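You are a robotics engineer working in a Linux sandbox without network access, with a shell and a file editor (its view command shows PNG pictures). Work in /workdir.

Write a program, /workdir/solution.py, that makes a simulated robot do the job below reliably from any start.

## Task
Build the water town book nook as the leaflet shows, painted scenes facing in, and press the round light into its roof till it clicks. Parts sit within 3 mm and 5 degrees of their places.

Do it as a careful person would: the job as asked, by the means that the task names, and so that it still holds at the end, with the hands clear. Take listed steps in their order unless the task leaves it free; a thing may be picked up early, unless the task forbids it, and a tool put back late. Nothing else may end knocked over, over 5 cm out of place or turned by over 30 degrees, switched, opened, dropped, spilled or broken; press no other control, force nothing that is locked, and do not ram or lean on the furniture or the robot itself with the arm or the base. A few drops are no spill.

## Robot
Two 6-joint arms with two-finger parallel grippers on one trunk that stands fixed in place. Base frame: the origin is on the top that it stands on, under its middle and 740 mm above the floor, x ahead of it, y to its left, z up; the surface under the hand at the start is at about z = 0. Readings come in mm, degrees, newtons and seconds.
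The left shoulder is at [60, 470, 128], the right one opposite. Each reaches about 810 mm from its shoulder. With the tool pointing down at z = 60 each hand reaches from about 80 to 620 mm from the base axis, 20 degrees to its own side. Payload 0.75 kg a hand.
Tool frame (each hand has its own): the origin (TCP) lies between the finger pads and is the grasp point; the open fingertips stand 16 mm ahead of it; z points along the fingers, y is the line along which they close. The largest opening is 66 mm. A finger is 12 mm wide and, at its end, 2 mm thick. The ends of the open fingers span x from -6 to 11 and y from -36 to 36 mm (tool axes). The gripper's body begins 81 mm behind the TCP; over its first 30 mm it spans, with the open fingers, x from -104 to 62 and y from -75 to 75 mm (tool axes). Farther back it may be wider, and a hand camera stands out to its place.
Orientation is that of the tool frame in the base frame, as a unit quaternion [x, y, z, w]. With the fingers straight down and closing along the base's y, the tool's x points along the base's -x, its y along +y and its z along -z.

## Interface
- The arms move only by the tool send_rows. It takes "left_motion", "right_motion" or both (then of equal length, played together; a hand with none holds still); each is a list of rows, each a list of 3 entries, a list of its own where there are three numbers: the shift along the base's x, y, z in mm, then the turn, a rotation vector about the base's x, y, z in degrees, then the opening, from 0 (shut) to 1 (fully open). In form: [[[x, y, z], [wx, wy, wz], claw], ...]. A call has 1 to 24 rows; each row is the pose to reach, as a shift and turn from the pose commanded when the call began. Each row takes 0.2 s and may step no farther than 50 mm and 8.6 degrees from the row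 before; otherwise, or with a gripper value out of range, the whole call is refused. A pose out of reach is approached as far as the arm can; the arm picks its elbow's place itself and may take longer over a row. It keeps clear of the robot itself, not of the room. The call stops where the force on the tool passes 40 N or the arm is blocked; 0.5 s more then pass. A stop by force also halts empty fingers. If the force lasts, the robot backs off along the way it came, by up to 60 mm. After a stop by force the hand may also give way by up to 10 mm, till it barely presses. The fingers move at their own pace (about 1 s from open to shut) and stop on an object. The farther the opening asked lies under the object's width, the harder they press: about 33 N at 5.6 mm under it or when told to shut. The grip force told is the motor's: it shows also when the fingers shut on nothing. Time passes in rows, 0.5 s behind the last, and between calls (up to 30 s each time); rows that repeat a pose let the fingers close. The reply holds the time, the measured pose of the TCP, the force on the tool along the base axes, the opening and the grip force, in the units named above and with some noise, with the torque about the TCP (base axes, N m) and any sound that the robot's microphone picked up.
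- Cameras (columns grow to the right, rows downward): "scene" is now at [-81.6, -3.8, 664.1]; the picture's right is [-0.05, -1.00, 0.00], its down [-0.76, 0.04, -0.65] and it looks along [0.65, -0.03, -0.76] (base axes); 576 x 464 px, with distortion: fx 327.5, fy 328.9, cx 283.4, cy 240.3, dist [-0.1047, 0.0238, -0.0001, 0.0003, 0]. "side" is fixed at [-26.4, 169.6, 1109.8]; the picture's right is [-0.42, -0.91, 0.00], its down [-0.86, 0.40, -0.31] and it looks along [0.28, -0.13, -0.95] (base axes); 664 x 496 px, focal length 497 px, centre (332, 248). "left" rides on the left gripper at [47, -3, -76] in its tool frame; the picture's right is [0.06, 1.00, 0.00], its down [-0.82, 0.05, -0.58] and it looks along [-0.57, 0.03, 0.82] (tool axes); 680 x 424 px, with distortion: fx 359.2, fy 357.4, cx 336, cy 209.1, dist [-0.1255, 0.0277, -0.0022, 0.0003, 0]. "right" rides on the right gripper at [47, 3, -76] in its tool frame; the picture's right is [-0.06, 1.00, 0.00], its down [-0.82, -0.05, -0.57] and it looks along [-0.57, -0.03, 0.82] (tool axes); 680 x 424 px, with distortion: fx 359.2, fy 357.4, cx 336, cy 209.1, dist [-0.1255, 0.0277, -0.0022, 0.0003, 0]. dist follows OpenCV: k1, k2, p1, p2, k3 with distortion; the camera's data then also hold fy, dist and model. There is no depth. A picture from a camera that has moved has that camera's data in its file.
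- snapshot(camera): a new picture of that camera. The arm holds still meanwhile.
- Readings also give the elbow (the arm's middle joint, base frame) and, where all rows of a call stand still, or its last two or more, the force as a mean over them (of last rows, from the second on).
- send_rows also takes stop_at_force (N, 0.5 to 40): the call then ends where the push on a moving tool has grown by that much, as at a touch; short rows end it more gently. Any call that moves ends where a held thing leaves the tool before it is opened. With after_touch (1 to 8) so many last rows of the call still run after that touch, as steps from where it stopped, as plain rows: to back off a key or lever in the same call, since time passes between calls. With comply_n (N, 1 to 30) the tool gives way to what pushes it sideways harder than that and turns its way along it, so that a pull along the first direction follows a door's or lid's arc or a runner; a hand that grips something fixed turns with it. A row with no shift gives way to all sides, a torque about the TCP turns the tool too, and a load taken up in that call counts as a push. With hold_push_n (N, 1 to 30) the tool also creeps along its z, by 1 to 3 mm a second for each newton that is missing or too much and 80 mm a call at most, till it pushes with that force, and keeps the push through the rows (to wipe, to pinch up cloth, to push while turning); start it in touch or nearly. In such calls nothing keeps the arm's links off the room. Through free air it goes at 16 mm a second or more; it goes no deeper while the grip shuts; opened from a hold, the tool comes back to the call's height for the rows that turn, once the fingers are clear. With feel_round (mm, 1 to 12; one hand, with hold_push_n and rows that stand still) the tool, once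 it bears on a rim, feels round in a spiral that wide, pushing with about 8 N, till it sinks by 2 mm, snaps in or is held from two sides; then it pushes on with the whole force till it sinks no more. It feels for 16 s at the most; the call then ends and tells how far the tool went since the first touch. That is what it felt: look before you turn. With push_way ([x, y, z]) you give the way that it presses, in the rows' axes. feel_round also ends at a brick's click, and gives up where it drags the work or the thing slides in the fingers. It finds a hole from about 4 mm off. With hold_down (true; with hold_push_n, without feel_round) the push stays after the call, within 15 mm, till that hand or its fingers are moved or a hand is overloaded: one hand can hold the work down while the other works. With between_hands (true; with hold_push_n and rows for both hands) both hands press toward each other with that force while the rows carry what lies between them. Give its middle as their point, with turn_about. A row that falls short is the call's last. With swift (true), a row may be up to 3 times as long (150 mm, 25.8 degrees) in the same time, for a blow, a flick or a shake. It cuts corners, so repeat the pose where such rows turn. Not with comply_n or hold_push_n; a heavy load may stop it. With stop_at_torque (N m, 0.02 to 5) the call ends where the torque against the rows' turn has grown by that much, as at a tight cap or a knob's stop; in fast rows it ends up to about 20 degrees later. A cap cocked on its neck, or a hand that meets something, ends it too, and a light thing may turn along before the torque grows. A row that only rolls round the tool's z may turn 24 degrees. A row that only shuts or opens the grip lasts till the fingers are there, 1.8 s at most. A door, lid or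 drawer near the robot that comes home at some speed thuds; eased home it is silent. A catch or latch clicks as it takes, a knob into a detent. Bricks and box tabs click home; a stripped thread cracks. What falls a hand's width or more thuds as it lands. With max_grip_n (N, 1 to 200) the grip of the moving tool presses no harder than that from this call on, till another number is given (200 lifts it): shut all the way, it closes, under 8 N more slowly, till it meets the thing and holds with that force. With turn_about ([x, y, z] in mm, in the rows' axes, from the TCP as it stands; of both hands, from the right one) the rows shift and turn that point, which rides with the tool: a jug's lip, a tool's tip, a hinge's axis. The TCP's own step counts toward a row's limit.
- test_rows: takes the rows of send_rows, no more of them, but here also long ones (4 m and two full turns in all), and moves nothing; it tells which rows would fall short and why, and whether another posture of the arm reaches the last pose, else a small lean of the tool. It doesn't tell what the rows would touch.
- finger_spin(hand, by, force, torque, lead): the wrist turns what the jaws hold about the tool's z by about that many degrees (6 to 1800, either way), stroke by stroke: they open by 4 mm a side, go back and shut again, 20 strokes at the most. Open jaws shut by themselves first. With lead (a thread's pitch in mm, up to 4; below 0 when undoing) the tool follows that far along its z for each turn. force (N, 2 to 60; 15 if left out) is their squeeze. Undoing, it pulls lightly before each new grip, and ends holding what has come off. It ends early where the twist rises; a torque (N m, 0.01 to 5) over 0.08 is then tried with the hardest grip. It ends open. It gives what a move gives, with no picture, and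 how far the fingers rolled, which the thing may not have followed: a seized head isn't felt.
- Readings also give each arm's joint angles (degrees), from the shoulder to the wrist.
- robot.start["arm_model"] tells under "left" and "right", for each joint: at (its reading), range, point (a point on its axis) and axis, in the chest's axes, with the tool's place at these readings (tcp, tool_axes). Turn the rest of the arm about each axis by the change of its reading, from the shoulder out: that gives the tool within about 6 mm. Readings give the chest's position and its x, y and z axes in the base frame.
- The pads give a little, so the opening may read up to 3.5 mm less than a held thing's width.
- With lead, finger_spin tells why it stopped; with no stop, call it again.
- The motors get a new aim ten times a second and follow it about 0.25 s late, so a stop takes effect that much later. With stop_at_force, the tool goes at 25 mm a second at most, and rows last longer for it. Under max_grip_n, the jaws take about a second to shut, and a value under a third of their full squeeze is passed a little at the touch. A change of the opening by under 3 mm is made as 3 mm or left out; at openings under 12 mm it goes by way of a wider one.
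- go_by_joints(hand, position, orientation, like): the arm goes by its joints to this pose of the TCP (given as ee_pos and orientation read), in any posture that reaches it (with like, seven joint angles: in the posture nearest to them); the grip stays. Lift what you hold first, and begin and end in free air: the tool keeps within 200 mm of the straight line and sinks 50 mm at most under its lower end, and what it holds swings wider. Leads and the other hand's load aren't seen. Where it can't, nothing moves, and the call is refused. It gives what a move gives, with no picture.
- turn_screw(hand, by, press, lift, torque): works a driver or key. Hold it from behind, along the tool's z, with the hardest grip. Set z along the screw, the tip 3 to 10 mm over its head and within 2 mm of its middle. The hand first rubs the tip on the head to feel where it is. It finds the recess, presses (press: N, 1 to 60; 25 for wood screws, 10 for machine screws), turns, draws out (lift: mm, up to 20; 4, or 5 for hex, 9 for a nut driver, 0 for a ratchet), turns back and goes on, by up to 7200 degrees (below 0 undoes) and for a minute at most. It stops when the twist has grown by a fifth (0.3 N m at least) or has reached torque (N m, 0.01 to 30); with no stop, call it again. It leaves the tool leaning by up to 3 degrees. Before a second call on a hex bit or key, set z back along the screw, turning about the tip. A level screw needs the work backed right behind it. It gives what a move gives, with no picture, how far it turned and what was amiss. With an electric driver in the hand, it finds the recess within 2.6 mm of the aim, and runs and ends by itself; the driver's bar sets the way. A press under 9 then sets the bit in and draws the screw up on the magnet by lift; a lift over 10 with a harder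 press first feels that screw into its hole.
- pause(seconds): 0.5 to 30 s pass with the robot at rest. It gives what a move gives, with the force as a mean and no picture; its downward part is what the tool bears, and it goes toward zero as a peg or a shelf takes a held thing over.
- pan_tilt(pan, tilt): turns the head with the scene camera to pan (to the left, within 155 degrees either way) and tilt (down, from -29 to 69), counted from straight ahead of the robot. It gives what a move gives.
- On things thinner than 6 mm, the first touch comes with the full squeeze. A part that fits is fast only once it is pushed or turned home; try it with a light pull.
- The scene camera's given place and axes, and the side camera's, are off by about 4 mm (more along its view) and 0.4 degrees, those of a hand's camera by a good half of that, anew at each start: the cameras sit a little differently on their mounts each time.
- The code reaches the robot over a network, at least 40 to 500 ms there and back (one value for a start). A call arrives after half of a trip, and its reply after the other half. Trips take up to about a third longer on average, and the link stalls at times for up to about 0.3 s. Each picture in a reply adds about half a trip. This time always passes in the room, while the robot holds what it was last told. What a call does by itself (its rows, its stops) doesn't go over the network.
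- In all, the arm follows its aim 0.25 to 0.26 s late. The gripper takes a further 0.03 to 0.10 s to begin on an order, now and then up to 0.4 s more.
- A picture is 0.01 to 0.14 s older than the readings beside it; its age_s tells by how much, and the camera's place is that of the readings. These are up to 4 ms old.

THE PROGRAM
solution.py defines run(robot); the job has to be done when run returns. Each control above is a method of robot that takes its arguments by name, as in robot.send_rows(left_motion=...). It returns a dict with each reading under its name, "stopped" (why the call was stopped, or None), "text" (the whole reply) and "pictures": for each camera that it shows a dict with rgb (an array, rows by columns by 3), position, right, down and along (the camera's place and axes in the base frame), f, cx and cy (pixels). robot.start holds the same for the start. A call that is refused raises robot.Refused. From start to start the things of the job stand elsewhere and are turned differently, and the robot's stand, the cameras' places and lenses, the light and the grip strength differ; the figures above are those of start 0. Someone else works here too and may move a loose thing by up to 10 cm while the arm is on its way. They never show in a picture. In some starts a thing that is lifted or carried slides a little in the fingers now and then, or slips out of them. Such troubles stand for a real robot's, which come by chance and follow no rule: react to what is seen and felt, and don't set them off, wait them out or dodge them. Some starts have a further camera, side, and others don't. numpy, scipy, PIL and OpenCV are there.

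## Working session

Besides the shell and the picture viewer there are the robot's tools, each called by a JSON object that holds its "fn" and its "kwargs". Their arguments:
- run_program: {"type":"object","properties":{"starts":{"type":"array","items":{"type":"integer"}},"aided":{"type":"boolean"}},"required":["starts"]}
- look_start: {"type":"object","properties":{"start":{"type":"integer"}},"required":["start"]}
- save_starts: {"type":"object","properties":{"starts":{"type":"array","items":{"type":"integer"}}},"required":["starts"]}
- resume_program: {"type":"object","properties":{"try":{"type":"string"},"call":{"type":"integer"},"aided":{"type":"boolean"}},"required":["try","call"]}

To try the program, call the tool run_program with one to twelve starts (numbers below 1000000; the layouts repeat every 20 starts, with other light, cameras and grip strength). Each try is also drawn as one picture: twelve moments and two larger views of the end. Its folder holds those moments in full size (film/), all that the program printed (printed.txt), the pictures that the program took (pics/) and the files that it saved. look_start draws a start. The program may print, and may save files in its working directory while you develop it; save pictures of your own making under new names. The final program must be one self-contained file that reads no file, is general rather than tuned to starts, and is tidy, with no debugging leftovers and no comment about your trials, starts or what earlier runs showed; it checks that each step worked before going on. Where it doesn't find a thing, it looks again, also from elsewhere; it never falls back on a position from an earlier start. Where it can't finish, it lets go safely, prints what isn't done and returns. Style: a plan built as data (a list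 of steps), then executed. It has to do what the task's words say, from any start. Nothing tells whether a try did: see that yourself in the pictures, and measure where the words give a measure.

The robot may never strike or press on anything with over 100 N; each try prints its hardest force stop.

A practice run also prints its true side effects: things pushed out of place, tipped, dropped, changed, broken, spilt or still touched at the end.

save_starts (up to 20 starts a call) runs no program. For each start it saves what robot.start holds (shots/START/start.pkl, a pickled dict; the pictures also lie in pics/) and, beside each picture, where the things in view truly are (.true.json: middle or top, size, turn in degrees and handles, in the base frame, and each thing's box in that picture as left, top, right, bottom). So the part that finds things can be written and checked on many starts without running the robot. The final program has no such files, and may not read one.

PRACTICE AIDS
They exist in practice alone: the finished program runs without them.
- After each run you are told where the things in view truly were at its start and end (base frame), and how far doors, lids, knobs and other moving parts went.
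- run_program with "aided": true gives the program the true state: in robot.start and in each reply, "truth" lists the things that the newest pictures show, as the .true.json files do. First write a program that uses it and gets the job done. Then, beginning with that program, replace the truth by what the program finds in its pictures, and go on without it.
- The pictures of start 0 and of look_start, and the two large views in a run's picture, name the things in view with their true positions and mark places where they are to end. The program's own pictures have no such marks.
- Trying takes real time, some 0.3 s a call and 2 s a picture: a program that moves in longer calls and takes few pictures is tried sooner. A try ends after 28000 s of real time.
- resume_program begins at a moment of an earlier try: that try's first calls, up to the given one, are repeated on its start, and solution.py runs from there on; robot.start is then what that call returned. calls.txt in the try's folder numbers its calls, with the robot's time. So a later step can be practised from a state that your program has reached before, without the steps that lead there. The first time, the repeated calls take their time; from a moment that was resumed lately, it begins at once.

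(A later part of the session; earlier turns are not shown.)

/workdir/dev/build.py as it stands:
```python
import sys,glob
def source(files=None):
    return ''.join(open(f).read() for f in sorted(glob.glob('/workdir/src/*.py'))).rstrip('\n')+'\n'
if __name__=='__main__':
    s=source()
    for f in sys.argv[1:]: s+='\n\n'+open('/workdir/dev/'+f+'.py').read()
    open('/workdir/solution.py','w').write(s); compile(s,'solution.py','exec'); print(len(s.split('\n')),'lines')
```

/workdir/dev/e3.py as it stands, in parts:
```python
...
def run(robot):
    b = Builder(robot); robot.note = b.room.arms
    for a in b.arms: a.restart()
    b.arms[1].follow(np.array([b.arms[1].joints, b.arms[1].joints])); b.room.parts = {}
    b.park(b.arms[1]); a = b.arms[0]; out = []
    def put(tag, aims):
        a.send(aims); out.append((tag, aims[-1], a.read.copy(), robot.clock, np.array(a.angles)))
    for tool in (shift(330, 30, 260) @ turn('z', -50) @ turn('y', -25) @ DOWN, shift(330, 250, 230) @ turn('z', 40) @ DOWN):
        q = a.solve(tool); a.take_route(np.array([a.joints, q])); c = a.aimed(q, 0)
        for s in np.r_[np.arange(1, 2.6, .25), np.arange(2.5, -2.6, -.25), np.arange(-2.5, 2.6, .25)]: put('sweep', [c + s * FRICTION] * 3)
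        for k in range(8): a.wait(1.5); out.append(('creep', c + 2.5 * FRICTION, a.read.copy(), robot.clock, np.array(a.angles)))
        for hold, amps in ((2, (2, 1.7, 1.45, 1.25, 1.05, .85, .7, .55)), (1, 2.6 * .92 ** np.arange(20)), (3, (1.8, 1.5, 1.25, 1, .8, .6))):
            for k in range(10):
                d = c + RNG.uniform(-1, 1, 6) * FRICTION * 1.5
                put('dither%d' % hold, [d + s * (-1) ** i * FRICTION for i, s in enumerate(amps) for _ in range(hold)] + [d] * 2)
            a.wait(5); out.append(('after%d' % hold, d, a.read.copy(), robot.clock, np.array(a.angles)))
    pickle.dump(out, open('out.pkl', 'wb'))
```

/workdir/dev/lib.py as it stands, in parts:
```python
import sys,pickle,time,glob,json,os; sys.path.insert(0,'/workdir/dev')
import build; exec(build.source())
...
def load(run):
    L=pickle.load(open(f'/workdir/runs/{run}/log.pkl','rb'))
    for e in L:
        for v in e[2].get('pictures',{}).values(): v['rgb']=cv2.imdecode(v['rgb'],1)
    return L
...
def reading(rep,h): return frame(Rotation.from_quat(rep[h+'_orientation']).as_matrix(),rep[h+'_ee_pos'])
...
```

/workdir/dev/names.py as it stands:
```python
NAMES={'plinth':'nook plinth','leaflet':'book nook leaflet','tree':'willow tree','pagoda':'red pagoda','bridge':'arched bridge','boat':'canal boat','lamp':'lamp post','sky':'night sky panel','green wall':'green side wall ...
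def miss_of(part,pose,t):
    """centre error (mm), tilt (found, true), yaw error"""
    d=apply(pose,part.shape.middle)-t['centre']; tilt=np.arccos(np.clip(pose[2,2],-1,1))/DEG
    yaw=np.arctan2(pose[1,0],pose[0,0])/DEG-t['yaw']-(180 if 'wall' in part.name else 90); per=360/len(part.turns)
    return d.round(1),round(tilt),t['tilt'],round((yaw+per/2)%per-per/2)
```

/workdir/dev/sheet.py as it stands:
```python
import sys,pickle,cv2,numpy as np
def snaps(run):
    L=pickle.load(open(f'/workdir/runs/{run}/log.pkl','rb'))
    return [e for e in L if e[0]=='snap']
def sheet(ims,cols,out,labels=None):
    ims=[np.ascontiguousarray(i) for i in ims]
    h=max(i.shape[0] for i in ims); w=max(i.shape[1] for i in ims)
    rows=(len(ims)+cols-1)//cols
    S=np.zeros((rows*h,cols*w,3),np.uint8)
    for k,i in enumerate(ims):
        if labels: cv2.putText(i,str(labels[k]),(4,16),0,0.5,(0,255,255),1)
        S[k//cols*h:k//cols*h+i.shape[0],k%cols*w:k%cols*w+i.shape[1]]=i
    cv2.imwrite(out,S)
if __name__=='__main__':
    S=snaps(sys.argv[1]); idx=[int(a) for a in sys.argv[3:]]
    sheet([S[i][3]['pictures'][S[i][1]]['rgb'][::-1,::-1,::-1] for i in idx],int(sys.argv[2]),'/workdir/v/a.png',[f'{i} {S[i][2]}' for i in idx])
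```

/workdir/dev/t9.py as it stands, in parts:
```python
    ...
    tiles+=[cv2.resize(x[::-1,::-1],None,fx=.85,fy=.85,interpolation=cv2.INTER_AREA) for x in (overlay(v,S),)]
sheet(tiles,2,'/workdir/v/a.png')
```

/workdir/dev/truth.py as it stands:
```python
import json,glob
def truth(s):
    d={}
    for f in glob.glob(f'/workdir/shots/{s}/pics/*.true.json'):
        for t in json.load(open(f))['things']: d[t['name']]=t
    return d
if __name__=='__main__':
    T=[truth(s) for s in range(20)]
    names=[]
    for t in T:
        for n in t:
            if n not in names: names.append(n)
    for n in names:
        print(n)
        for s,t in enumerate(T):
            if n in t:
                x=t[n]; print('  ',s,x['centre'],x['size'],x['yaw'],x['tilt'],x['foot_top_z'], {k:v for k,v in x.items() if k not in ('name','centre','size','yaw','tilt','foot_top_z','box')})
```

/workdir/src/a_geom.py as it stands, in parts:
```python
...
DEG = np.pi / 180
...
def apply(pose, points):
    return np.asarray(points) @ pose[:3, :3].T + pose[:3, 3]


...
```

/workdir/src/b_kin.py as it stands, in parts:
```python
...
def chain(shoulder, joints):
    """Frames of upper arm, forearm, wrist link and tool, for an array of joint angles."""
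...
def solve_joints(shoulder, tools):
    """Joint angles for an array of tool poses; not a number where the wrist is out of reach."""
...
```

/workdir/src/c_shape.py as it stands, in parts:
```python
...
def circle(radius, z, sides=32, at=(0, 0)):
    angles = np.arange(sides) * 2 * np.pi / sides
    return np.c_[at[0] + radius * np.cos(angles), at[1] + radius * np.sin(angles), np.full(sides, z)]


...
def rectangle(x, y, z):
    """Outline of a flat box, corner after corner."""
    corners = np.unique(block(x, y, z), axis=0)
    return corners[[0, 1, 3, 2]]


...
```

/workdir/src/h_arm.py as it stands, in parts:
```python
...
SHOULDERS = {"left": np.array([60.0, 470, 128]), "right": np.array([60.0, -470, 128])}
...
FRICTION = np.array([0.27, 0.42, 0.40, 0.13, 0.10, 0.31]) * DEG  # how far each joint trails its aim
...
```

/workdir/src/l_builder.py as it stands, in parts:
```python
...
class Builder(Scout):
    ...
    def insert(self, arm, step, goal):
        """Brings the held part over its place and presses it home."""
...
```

```bash
cd /workdir; export OMP_NUM_THREADS=1; cat > dev/j3.py <<'E'
import sys; sys.path.insert(0,'/workdir/dev')
from lib import *
im=np.full((4*250,6*220,3),255,np.uint8); r=0
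for run in sys.argv[1:]:
    O=pickle.load(open(f'/workdir/runs/{run}/out.pkl','rb')); n=len(O)//2
    for P in (O[:n],O[n:]):
        sw=[o for o in P if o[0] in('sweep','creep')]; A=np.array([o[1] for o in sw])/DEG; R=np.array([o[2] for o in sw])/DEG; c=(A.max(0)+A.min(0))/2; R0=(R.max(0)+R.min(0))/2
        for j in range(6):
            sc=100/(2.6*FRICTION[j]/DEG); pts=np.c_[110+220*j+sc*(A[:,j]-c[j]),125+250*r-sc*(R[:,j]-R0[j])].astype(np.int32)
            cv2.polylines(im,[pts],False,(200,0,0)); [cv2.circle(im,tuple(map(int,p)),2,(0,0,255) if o[0]=='creep' else (0,0,0),-1) for p,o in zip(pts,sw)]
            cv2.putText(im,'q%d F=%.2f'%(j+1,FRICTION[j]/DEG),(220*j+5,250*r+15),0,.45,0); cv2.rectangle(im,(220*j,250*r),(220*j+220,250*r+250),0)
        r+=1; print(run,'q',R0.round())
        for h in (2,1,3):
            D=[o for o in P if o[0]=='dither%d'%h]; E=np.array([o[2]-o[1] for o in D])/DEG; af=[o for o in P if o[0]=='after%d'%h][0]
            tips=[apply(chain(np.zeros(3),o[2])[3],(0,0,150))-apply(chain(np.zeros(3),o[1])[3],(0,0,150)) for o in D]
            print('  hold',h,'mean',E.mean(0),'sd',E.std(0),'creep',(af[2]-D[-1][2])/DEG,'tip sd',np.std(tips,0))
cv2.imwrite('/workdir/v/a.png',im)
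E
python dev/j3.py 010_start1 010_start19
```

```text
010_start1 q [-60.  15.  68.   4.  73. -10.]
  hold 2 mean [ 0.03  1.05  0.61 -0.1   0.14  0.08] sd [0.07 0.15 0.2  0.13 0.19 0.19] creep [ 0.02  0.07 -0.12  0.02  0.21  0.03] tip sd [0.86 0.99 1.39]
  hold 1 mean [ 0.03  1.1   0.63 -0.09  0.02  0.09] sd [0.08 0.2  0.23 0.1  0.2  0.11] creep [-0.08  0.1  -0.2   0.15  0.   -0.3 ] tip sd [0.97 0.88 2.27]
  hold 3 mean [ 0.04  1.13  0.57 -0.01  0.12  0.02] sd [0.1  0.15 0.25 0.16 0.21 0.15] creep [-0.03  0.01 -0.17  0.08  0.08 -0.03] tip sd [1.39 1.3  1.57]
010_start1 q [-39.  -2.  92.   0.  90. -79.]
  hold 2 mean [ 0.07  0.76  0.59 -0.04 -0.05  0.15] sd [0.09 0.11 0.12 0.04 0.07 0.14] creep [-0.07 -0.03 -0.03  0.1  -0.01 -0.07] tip sd [0.69 0.67 0.57]
  hold 1 mean [ 0.02  0.8   0.5  -0.    0.05  0.06] sd [0.07 0.11 0.09 0.04 0.14 0.14] creep [ 0.03 -0.02  0.03  0.   -0.    0.03] tip sd [0.75 0.66 0.54]
  hold 3 mean [ 0.12  0.77  0.53 -0.04 -0.05  0.15] sd [0.05 0.13 0.12 0.08 0.16 0.11] creep [-0.06 -0.1   0.04  0.08 -0.26 -0.05] tip sd [1.04 0.62 0.51]
010_start19 q [-60.  15.  68.   5.  73. -11.]
  hold 2 mean [ 0.02  1.02  0.5  -0.04  0.24  0.06] sd [0.09 0.15 0.18 0.1  0.16 0.14] creep [-0.03  0.   -0.08  0.07 -0.03  0.01] tip sd [0.94 1.1  1.76]
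  hold 1 mean [ 0.05  1.04  0.54  0.06  0.16 -0.01] sd [0.05 0.13 0.13 0.1  0.12 0.11] creep [-0.02  0.03 -0.17 -0.03  0.13  0.15] tip sd [0.89 0.69 1.56]
  hold 3 mean [ 0.04  1.19  0.44 -0.08  0.23  0.09] sd [0.11 0.06 0.3  0.1  0.23 0.16] creep [ 0.02 -0.01  0.06 -0.06 -0.2   0.12] tip sd [1.12 1.2  1.81]
010_start19 q [-39.  -2.  92.   0.  90. -79.]
  hold 2 mean [-0.01  0.75  0.58  0.04 -0.05  0.07] sd [0.1  0.13 0.13 0.13 0.06 0.15] creep [ 0.02  0.03 -0.15 -0.    0.12  0.02] tip sd [0.76 0.92 0.81]
  hold 1 mean [ 0.01  0.77  0.53  0.03 -0.02  0.1 ] sd [0.06 0.12 0.09 0.1  0.13 0.05] creep [ 0.05 -0.01 -0.07 -0.06 -0.02  0.05] tip sd [0.93 0.33 0.78]
  hold 3 mean [ 0.08  0.79  0.48  0.01 -0.08  0.16] sd [0.1  0.11 0.21 0.1  0.15 0.19] creep [-0.1   0.01 -0.09  0.16  0.12 -0.1 ] tip sd [0.74 0.97 1.24]
```

View /workdir/v/a.png

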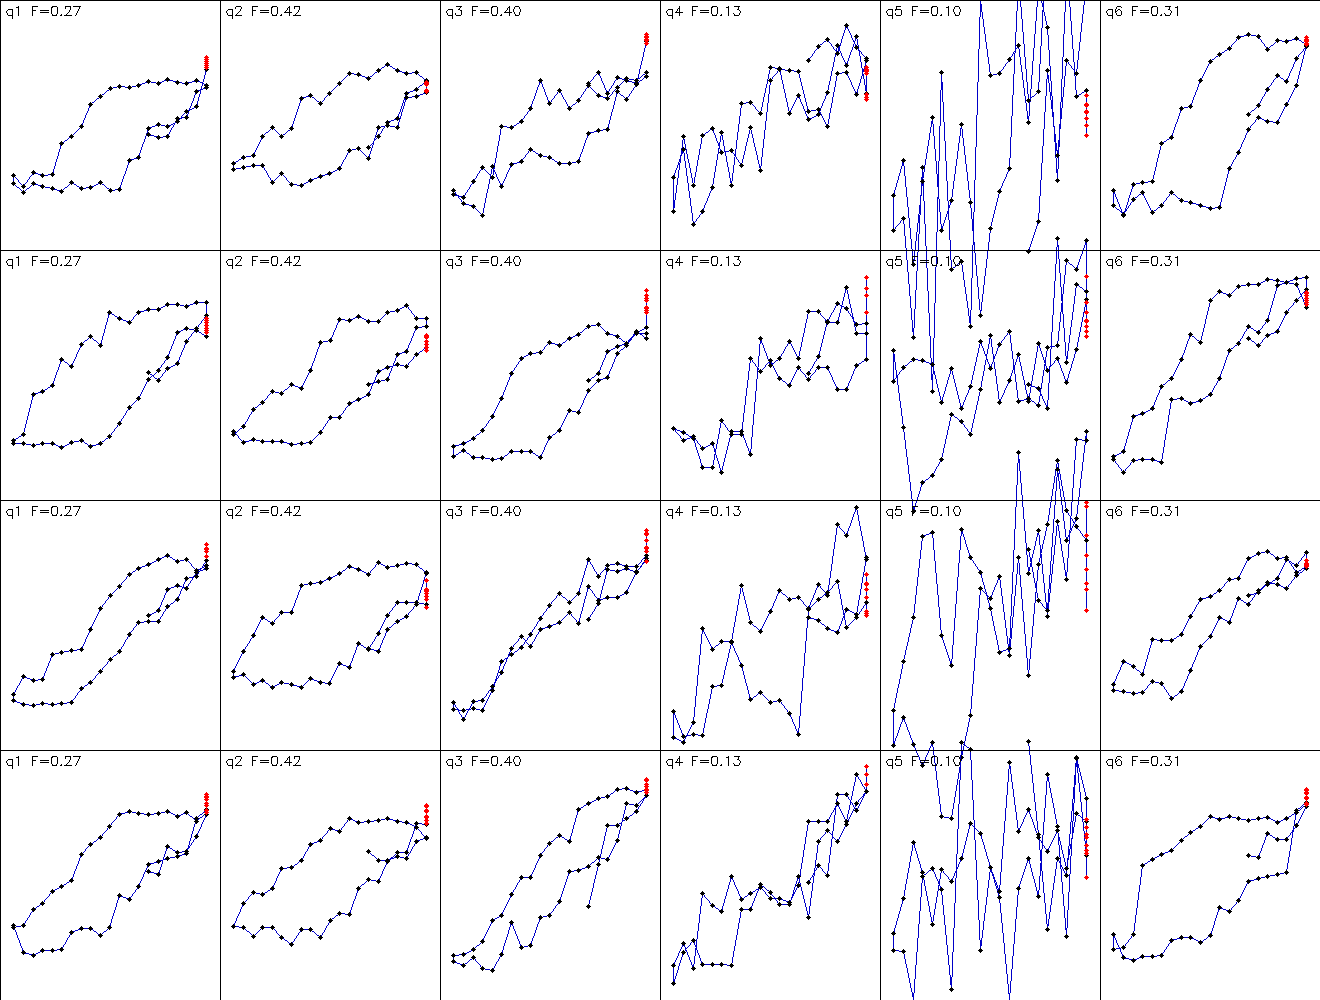

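```bash
cd /workdir; export OMP_NUM_THREADS=1; cat > dev/j4.py <<'E'
import sys; sys.path.insert(0,'/workdir/dev')
from lib import *
L=load('010_start1'); k0=[i for i,e in enumerate(L) if e[0]=='pause'][0]
for i in list(range(k0-12,k0+3)):
    n,kw,rep,aims=L[i]; print(i,n,np.array(rep['left_joint angles']),solve_joints(SHOULDERS['left'],reading(rep,'left'))/DEG,np.array(rep['left_ee_pos']),np.array(rep['left_wrist_force']),'|',np.array(rep['right_ee_pos']),np.array(rep['right_joint angles']))
print(L[k0-1][2]['text'])
E
python dev/j4.py
```

```text
43 send_rows [60.4 14.7  0.  67.4 -4.4 73.2 11.1] [-60.42  14.59  67.51   4.4   73.17 -11.11] [326.6  30.  263.6] [-3.5  5.8 -3.2] | [ 331.9 -433.   313.7] [  7.7 -30.1   0.  105.1   0.1  80.2  -0.3]
44 send_rows [60.4 14.7  0.  67.4 -4.4 73.  10.9] [-60.48  14.63  67.49   4.56  72.96 -11.13] [327.   29.3 263.8] [-1.3  1.5  0.5] | [ 331.9 -433.   313.7] [  7.7 -30.1   0.  105.1   0.1  80.2  -0.3]
45 send_rows [60.4 14.7  0.  67.4 -4.4 72.9 10.9] [-60.47  14.68  67.42   4.55  72.97 -11.12] [327.2  29.1 263.7] [-0.6 -0.4  1.4] | [ 331.9 -433.   313.7] [  7.7 -30.1   0.  105.1   0.1  80.2  -0.3]
46 send_rows [60.3 14.9  0.  67.4 -4.4 73.  10.7] [-60.26  14.88  67.43   4.4   73.   -10.81] [328.5  29.5 261.8] [-3.   3.4 -0.7] | [ 331.9 -433.   313.7] [  7.7 -30.1   0.  105.1   0.1  80.2  -0.3]
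47 send_rows [60.2 14.9  0.  67.4 -4.4 73.  10.6] [-60.24  14.9   67.44   4.46  73.04 -10.68] [328.8  29.8 261.5] [-1.7  1.9  0.3] | [ 331.9 -433.   313.7] [  7.7 -30.2   0.  105.1   0.1  80.2  -0.3]
48 send_rows [60.1 15.   0.  67.5 -4.4 73.  10.5] [-60.04  14.79  67.73   4.38  72.84 -10.49] [329.9  30.9 260.8] [-0.8 -1.1  2.7] | [ 331.9 -433.   313.7] [  7.7 -30.2   0.  105.1   0.1  80.2  -0.3]
49 send_rows [60.  15.3  0.  67.5 -4.5 73.4 10.4] [-60.01  15.14  67.76   4.4   73.22 -10.4 ] [330.   31.5 257. ] [-2.6  3.4 -0.9] | [ 331.9 -433.   313.7] [  7.7 -30.2   0.  105.1   0.1  80.2  -0.3]
50 send_rows [60.  15.3  0.  67.6 -4.5 73.2 10.4] [-60.02  15.16  67.78   4.47  73.09 -10.43] [330.3  31.2 256.9] [-0.7 -1.2  2.9] | [ 331.9 -433.   313.7] [  7.7 -30.2   0.  105.1   0.1  80.2  -0.3]
51 send_rows [59.9 15.3  0.  67.9 -4.5 72.9 10.3] [-59.99  15.14  68.17   4.63  72.69 -10.44] [331.1  31.4 255.1] [ 0.  -2.4  3.9] | [ 331.8 -433.   314. ] [  7.7 -30.2   0.  105.1   0.1  80.2  -0.3]
52 send_rows [59.9 15.6  0.  67.9 -4.6 73.4 10.2] [-59.92  15.46  68.09   4.56  73.28 -10.29] [331.   32.5 251.9] [-0.8 -1.   2.6] | [ 331.8 -433.   314.1] [  7.7 -30.2   0.  105.1   0.1  80.2  -0.3]
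53 send_rows [59.9 15.6  0.  68.  -4.6 73.1 10.1] [-59.89  15.47  68.24   4.66  72.91 -10.14] [331.9  32.1 251.3] [ 1.9 -2.8  4.1] | [ 331.8 -433.   314.1] [  7.7 -30.2   0.  105.1   0.1  80.2  -0.3]
54 send_rows [59.7 15.6  0.  68.6 -4.5 72.9  9.8] [-59.62  15.52  68.69   4.47  72.92  -9.82] [332.8  34.  247.9] [-2.4  2.9 -0.9] | [ 331.8 -433.   314.1] [  7.7 -30.2   0.  105.1   0.1  80.2  -0.3]
55 pause [59.6 15.6  0.  68.6 -4.5 73.   9.8] [-59.61  15.52  68.71   4.46  72.89  -9.81] [332.9  34.  247.7] [-2.7  3.3 -0.8] | [ 331.8 -433.   314.1] [  7.7 -30.2   0.  105.1   0.1  80.2  -0.3]
56 pause [59.6 15.7  0.  68.6 -4.5 73.   9.8] [-59.58  15.52  68.73   4.45  72.87  -9.78] [333.1  34.1 247.6] [-2.7  3.3 -0.9] | [ 331.8 -433.   314.1] [  7.7 -30.2   0.  105.1   0.1  80.2  -0.3]
57 pause [59.6 15.7  0.  68.5 -4.5 73.   9.8] [-59.57  15.53  68.74   4.45  72.85  -9.77] [333.2  34.1 247.5] [-2.4  3.  -0.8] | [ 331.8 -433.   314.1] [  7.7 -30.2   0.  105.1   0.1  80.2  -0.3]
clock: 71.5
left_ee_pos: [332.8, 34.0, 247.9]
left_orientation: [0.416, 0.887, -0.081, 0.185]
left_wrist_force: [-2.4, 2.9, -0.9]
left_mean force: [-0.62, -0.44, 1.49]
left_torque: [-0.06, -0.07, 0.08]
left_gripper_width: 66.0
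left_grip_force: 0.0
left_joint angles: [59.7, 15.6, 0.0, 68.6, -4.5, 72.9, 9.8]
left_elbow: [130.0, 350.8, 400.9]
right_ee_pos: [331.8, -433.0, 314.1]
right_orientation: [-0.067, 0.974, 0.015, 0.215]
right_wrist_force: [0.7, 0.3, 0.1]
right_mean force: [0.27, 0.44, 0.27]
right_torque: [0.0, -0.01, -0.03]
right_gripper_width: 66.0
right_grip_force: 0.1
right_joint angles: [7.7, -30.2, 0.0, 105.1, 0.1, 80.2, -0.3]
right_elbow: [-38.2, -483.1, 417.0]
left joints allow a turn about the tool's z of: [180.0, -160.0]
chest position: [0.0, 0.0, 128.1]
chest axes: [[1.0, 0.0, 0.0], [0.0, 1.0, 0.0], [0.0, 0.0, 1.0]]
head pan, tilt: [-2.4, 62.1]
```

```bash
cd /workdir && wc -l src/*.py dev/*.py && cat src/a_geom.py src/b_kin.py src/c_shape.py
```

```text
    92 src/a_geom.py
    51 src/b_kin.py
   124 src/c_shape.py
   261 src/d_kit.py
   248 src/e_vision.py
    56 src/f_body.py
   118 src/g_room.py
   296 src/h_arm.py
   204 src/i_eyes.py
   154 src/j_skills.py
    89 src/k_grips.py
   266 src/l_builder.py
    25 src/m_plan.py
     7 dev/build.py
    13 dev/col.py
    11 dev/crop.py
    15 dev/e1.py
     9 dev/e2.py
    18 dev/e3.py
    21 dev/f1.py
    12 dev/f2.py
    25 dev/g1.py
     4 dev/g2.py
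     8 dev/g3.py
     8 dev/g4.py
    10 dev/hist.py
    12 dev/j1.py
    15 dev/j2.py
    17 dev/j3.py
     6 dev/j4.py
    23 dev/k1.py
    14 dev/k2.py
    22 dev/k3.py
    24 dev/k4.py
    77 dev/lib.py
     6 dev/m1.py
    23 dev/m2.py
    36 dev/m3.py
    24 dev/m4.py
    24 dev/m5.py
    40 dev/m6.py
    25 dev/m7.py
    15 dev/m8.py
    21 dev/m9.py
    76 dev/mfit.py
    53 dev/mock.py
     6 dev/names.py
     9 dev/ov.py
     7 dev/pal0.py
    28 dev/rec.py
    16 dev/sheet.py
    15 dev/t1.py
    14 dev/t2.py
    11 dev/t3.py
    27 dev/t4.py
    16 dev/t5.py
    13 dev/t6.py
    23 dev/t7.py
    16 dev/t8.py
    10 dev/t9.py
    61 dev/trace.py
    17 dev/truth.py
     8 dev/tt.py
   100 dev/x2.py
    54 dev/xlib.py
    11 dev/z.py
  3160 total
"""Builds the water town book nook. Lengths are in mm, poses are 4 x 4 matrices."""
import contextlib
import functools
import itertools
from dataclasses import dataclass, field

import cv2
import numpy as np
from scipy.linalg import block_diag
from scipy.ndimage import maximum_filter
from scipy.sparse.csgraph import dijkstra
from scipy.spatial import ConvexHull
from scipy.spatial.transform import Rotation

DEG = np.pi / 180
HANDS = ("left", "right")
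OTHER = {"left": "right", "right": "left"}
RNG = np.random.default_rng(1)


class Trouble(Exception):
    """A step did not work."""


class Stopped(Trouble):
    """A move ended early."""


# ------------------------------------------------------------------ poses

def frame(rotation=np.eye(3), position=(0, 0, 0)):
    pose = np.eye(4)
    pose[:3, :3] = rotation
    pose[:3, 3] = position
    return pose


def shift(x=0, y=0, z=0):
    return frame(position=(x, y, z))


def spin(axis, angle):
    """Rotation matrices about a coordinate axis, for one angle or an array of them (radians)."""
    i = "xyz".index(axis)
    j, k = (i + 1) % 3, (i + 2) % 3
    matrix = np.zeros(np.shape(angle) + (3, 3))
    matrix[..., i, i] = 1
    matrix[..., j, j] = matrix[..., k, k] = np.cos(angle)
    matrix[..., k, j] = np.sin(angle)
    matrix[..., j, k] = -np.sin(angle)
    return matrix


def turn(axis, degrees):
    return frame(spin(axis, degrees * DEG))


def inv(pose):
    return frame(pose[:3, :3].T, -pose[:3, :3].T @ pose[:3, 3])


def apply(pose, points):
    return np.asarray(points) @ pose[:3, :3].T + pose[:3, 3]


def unit(vectors):
    return vectors / np.maximum(np.linalg.norm(vectors, axis=-1, keepdims=True), 1e-9)


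def nudge(six):
    """The pose of a shift and a rotation vector."""
    return frame(cv2.Rodrigues(np.asarray(six[3:], float))[0], six[:3])


def as_six(pose):
    return np.r_[pose[:3, 3], Rotation.from_matrix(pose[:3, :3]).as_rotvec()]


def gap(a, b):
    """How far two poses lie apart, in mm and in degrees."""
    six = as_six(inv(a) @ b)
    return np.linalg.norm(six[:3]), np.linalg.norm(six[3:]) / DEG


def blend(a, b, share):
    return a @ nudge(share * as_six(inv(a) @ b))


def heading(pose):
    return np.arctan2(pose[1, 0] - pose[0, 1], pose[0, 0] + pose[1, 1]) / DEG


# ------------------------------------------------------------------ the arms' kinematics

UPPER_ARM = np.array([60.0, 0, 300])
FOREARM, HAND_LENGTH = 300.0, 199.7
JOINT_LOW = np.array([-170, -95, 34, -168, 14, -168]) * DEG
JOINT_HIGH = np.array([170, 66, 165, 168, 121, 168]) * DEG
DOWN = turn("y", 180)


def chain(shoulder, joints):
    """Frames of upper arm, forearm, wrist link and tool, for an array of joint angles."""
    q = np.moveaxis(np.asarray(joints), -1, 0)
    upper = spin("z", q[0]) @ spin("y", q[1])
    fore = upper @ spin("y", q[2])
    link = fore @ spin("z", q[3]) @ spin("y", q[4])
    elbow = shoulder + upper @ UPPER_ARM
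    wrist = elbow + FOREARM * fore[..., 2]
    tip = wrist + HAND_LENGTH * link[..., 2]
    poses = np.zeros((4,) + q[0].shape + (4, 4))
    poses[..., 3, 3] = 1
    for pose, rotation, position in zip(poses, (upper, fore, link, link @ spin("z", q[5])),
                                        (shoulder, elbow, wrist, tip)):
        pose[..., :3, :3] = rotation
        pose[..., :3, 3] = position
    return poses


def solve_joints(shoulder, tools):
    """Joint angles for an array of tool poses; not a number where the wrist is out of reach."""
    wrist = tools[..., :3, 3] - HAND_LENGTH * tools[..., :3, 2] - shoulder
    x, y, z = np.moveaxis(wrist, -1, 0)
    reach, upper = np.linalg.norm(wrist, axis=-1), np.linalg.norm(UPPER_ARM)
    slope = np.arctan2(np.hypot(x, y), z)
    with np.errstate(invalid="ignore"):
        rise = np.arccos((upper**2 + reach**2 - FOREARM**2) / (2 * upper * reach))
        fall = np.arccos((FOREARM**2 + reach**2 - upper**2) / (2 * FOREARM * reach))
    waist = np.arctan2(y, x)
    lift = slope - rise - np.arctan2(UPPER_ARM[0], UPPER_ARM[2])
    rest = np.swapaxes(spin("z", waist) @ spin("y", slope + fall), -1, -2) @ tools[..., :3, :3]
    return np.stack([waist, lift, slope + fall - lift,
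                     np.arctan2(rest[..., 1, 2], rest[..., 0, 2]),
                     np.arccos(np.clip(rest[..., 2, 2], -1, 1)),
                     np.arctan2(rest[..., 2, 1], -rest[..., 2, 0])], axis=-1)


def joint_room(joints):
    """Degrees left to the nearest end of a joint's working range."""
    room = np.minimum(joints - JOINT_LOW, JOINT_HIGH - joints).min(axis=-1) / DEG
    return np.nan_to_num(room, nan=-99)


# ------------------------------------------------------------------ shapes

def block(x, y, z):
    """Corners of a box. Each extent is a (from, to) pair, or a width about zero."""
    spans = [s if np.ndim(s) else (-s / 2, s / 2) for s in (x, y, z)]
    return np.array(list(itertools.product(*spans)), float)


def circle(radius, z, sides=32, at=(0, 0)):
    angles = np.arange(sides) * 2 * np.pi / sides
    return np.c_[at[0] + radius * np.cos(angles), at[1] + radius * np.sin(angles), np.full(sides, z)]


def turned(profile, sides=32, at=(0, 0)):
    """Corners of a round body, from (radius, height) pairs."""
    return np.vstack([circle(radius, z, sides, at) for radius, z in profile])


def tapered(profile, at=(0, 0)):
    """Corners of a square body, from (width, height) pairs."""
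    return np.vstack([block(width, width, (z, z)) for width, z in profile]) + (*at, 0)


def slab(outline, thickness):
    """Corners of a sheet that lies across the x axis, from (y, z) pairs."""
    return np.array([(x, y, z) for x in (-thickness / 2, thickness / 2) for y, z in outline], float)


def mirrored(outline):
    return list(outline) + [(-y, z) for y, z in reversed(outline)]


def rectangle(x, y, z):
    """Outline of a flat box, corner after corner."""
    corners = np.unique(block(x, y, z), axis=0)
    return corners[[0, 1, 3, 2]]


def hull_of(corners):
    """Face planes (normal, offset) and edges (two ends, two faces) of a convex body."""
    hull = ConvexHull(corners)
    _, first, face = np.unique(np.round(hull.equations * (300, 300, 300, 10)), axis=0,
                               return_index=True, return_inverse=True)
    edges = [(*np.delete(simplex, k), face[i], face[j])
             for i, simplex in enumerate(hull.simplices) for k, j in enumerate(hull.neighbors[i])
             if face[i] < face[j]]
    return hull.equations[first], np.array(edges)


class Shape:
    """Convex solids, with points along all the edges that a camera may see.

    A solid is (corners, colour). A coat (facing, from height, colour) repaints the faces that look
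    one way. A mark is a flat figure on a face: (outline, facing, colour inside, colour around).
    """

    def __init__(self, solids, marks=(), coats=(), spacing=2.0):
        self.solids = [corners for corners, _ in solids]
        self.corners = np.vstack(self.solids)
        self.middle = (self.corners.min(0) + self.corners.max(0)) / 2
        self.half = self.corners.max(0) - self.middle
        self.radius = np.linalg.norm(self.corners - self.middle, axis=1).max()
        hulls = [hull_of(corners) for corners in self.solids]
        self.planes = np.vstack([planes for planes, _ in hulls])
        self.starts = np.cumsum([0] + [len(planes) for planes, _ in hulls[:-1]])
        paints = np.array([PAINT[colour] for _, colour in solids])
        lines = [(corners[a], corners[b], planes[[f, g], :3], corners.mean(0), paints[[k, k]], k)
                 for k, (corners, (planes, edges)) in enumerate(zip(self.solids, hulls))
                 for a, b, f, g in edges]
        lines += [(a, b, [facing, facing], outline.mean(0), [PAINT[inside], PAINT[around]], -1)
                  for outline, facing, inside, around in marks
                  for a, b in zip(outline, np.roll(outline, 1, axis=0))]
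        a, b, faces, within, colours, owner = (np.array(column) for column in zip(*lines))
        length = np.linalg.norm(b - a, axis=1)
        count = np.ceil(length / spacing).astype(int)
        line = np.repeat(np.arange(len(a)), count)
        share = np.concatenate([(np.arange(n) + 0.5) / n for n in count])
        points = a[line] + share[:, None] * (b - a)[line]
        twins = (paints == colours[line, :1]) & (np.arange(len(solids)) != owner[line, None])
        seam = np.zeros(len(line), bool)
        for one, two in (faces[line].swapaxes(0, 1), faces[line, ::-1].swapaxes(0, 1)):
            seam |= (((self.depths(points + 0.2 * one - 0.3 * two) < 0) & twins).any(1)
                     & (self.depths(points + 0.2 * one + 0.3 * two) > 0).all(1))
        keep = (~seam | (owner[line] < 0)) & (self.depths(points) > -0.3).all(1)
        line, self.points = line[keep], points[keep]
        self.along, self.length = unit(b - a)[line], (length / count)[line]
        self.faces, self.within, self.colours = faces[line], within[line], colours[line]
        self.marked = owner[line] < 0
        self.sharp = (self.faces[:, 0] * self.faces[:, 1]).sum(1) < 0.6
        self.widths = np.full(self.colours.shape, 1e6)
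        for facing, height, colour in coats:
            covered = (self.points[:, 2] >= height) & ~self.marked
            coated = (self.faces @ facing > 0.99) & covered[:, None]
            self.colours[coated] = PAINT[colour]
            self.widths[coated[:, ::-1]] = np.ptp(self.corners @ facing)

    def depths(self, points):
        """How far each point lies outside each solid (below zero: inside)."""
        heights = points @ self.planes[:, :3].T + self.planes[:, 3]
        return np.maximum.reduceat(heights, self.starts, axis=1)

    def distances(self, points, care):
        """At least how far each point is from the shape; coarse beyond the distances cared for."""
        distance = np.linalg.norm(np.maximum(np.abs(points - self.middle) - self.half, 0), axis=1)
        near = distance < care
        exact = self.depths(points[near]).min(1)
        distance[near] = np.where(exact < 0, exact, np.maximum(exact, distance[near]))
        return distance

    def hides(self, eye, points, swell=0.0):
        """Which points lie behind this shape, seen from the eye."""
        rays = points - eye
        towards = self.middle - eye
        nearest = np.clip(rays @ towards / (rays**2).sum(1), 0, 1)
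        hidden = np.linalg.norm(nearest[:, None] * rays - towards, axis=1) < self.radius + swell + 1
        slope = (rays[hidden] @ self.planes[:, :3].T).astype(np.float32)
        slope[np.abs(slope) < 1e-6] = 1e-6
        cross = (swell - self.planes[:, 3] - self.planes[:, :3] @ eye).astype(np.float32) / slope
        enter = np.maximum.reduceat(np.where(slope < 0, cross, 0), self.starts, axis=1)
        leave = np.minimum.reduceat(np.where(slope > 0, cross, 1), self.starts, axis=1)
        hidden[hidden] = (np.maximum(enter, 0) < np.minimum(leave, 1)).any(1)
        return hidden
```

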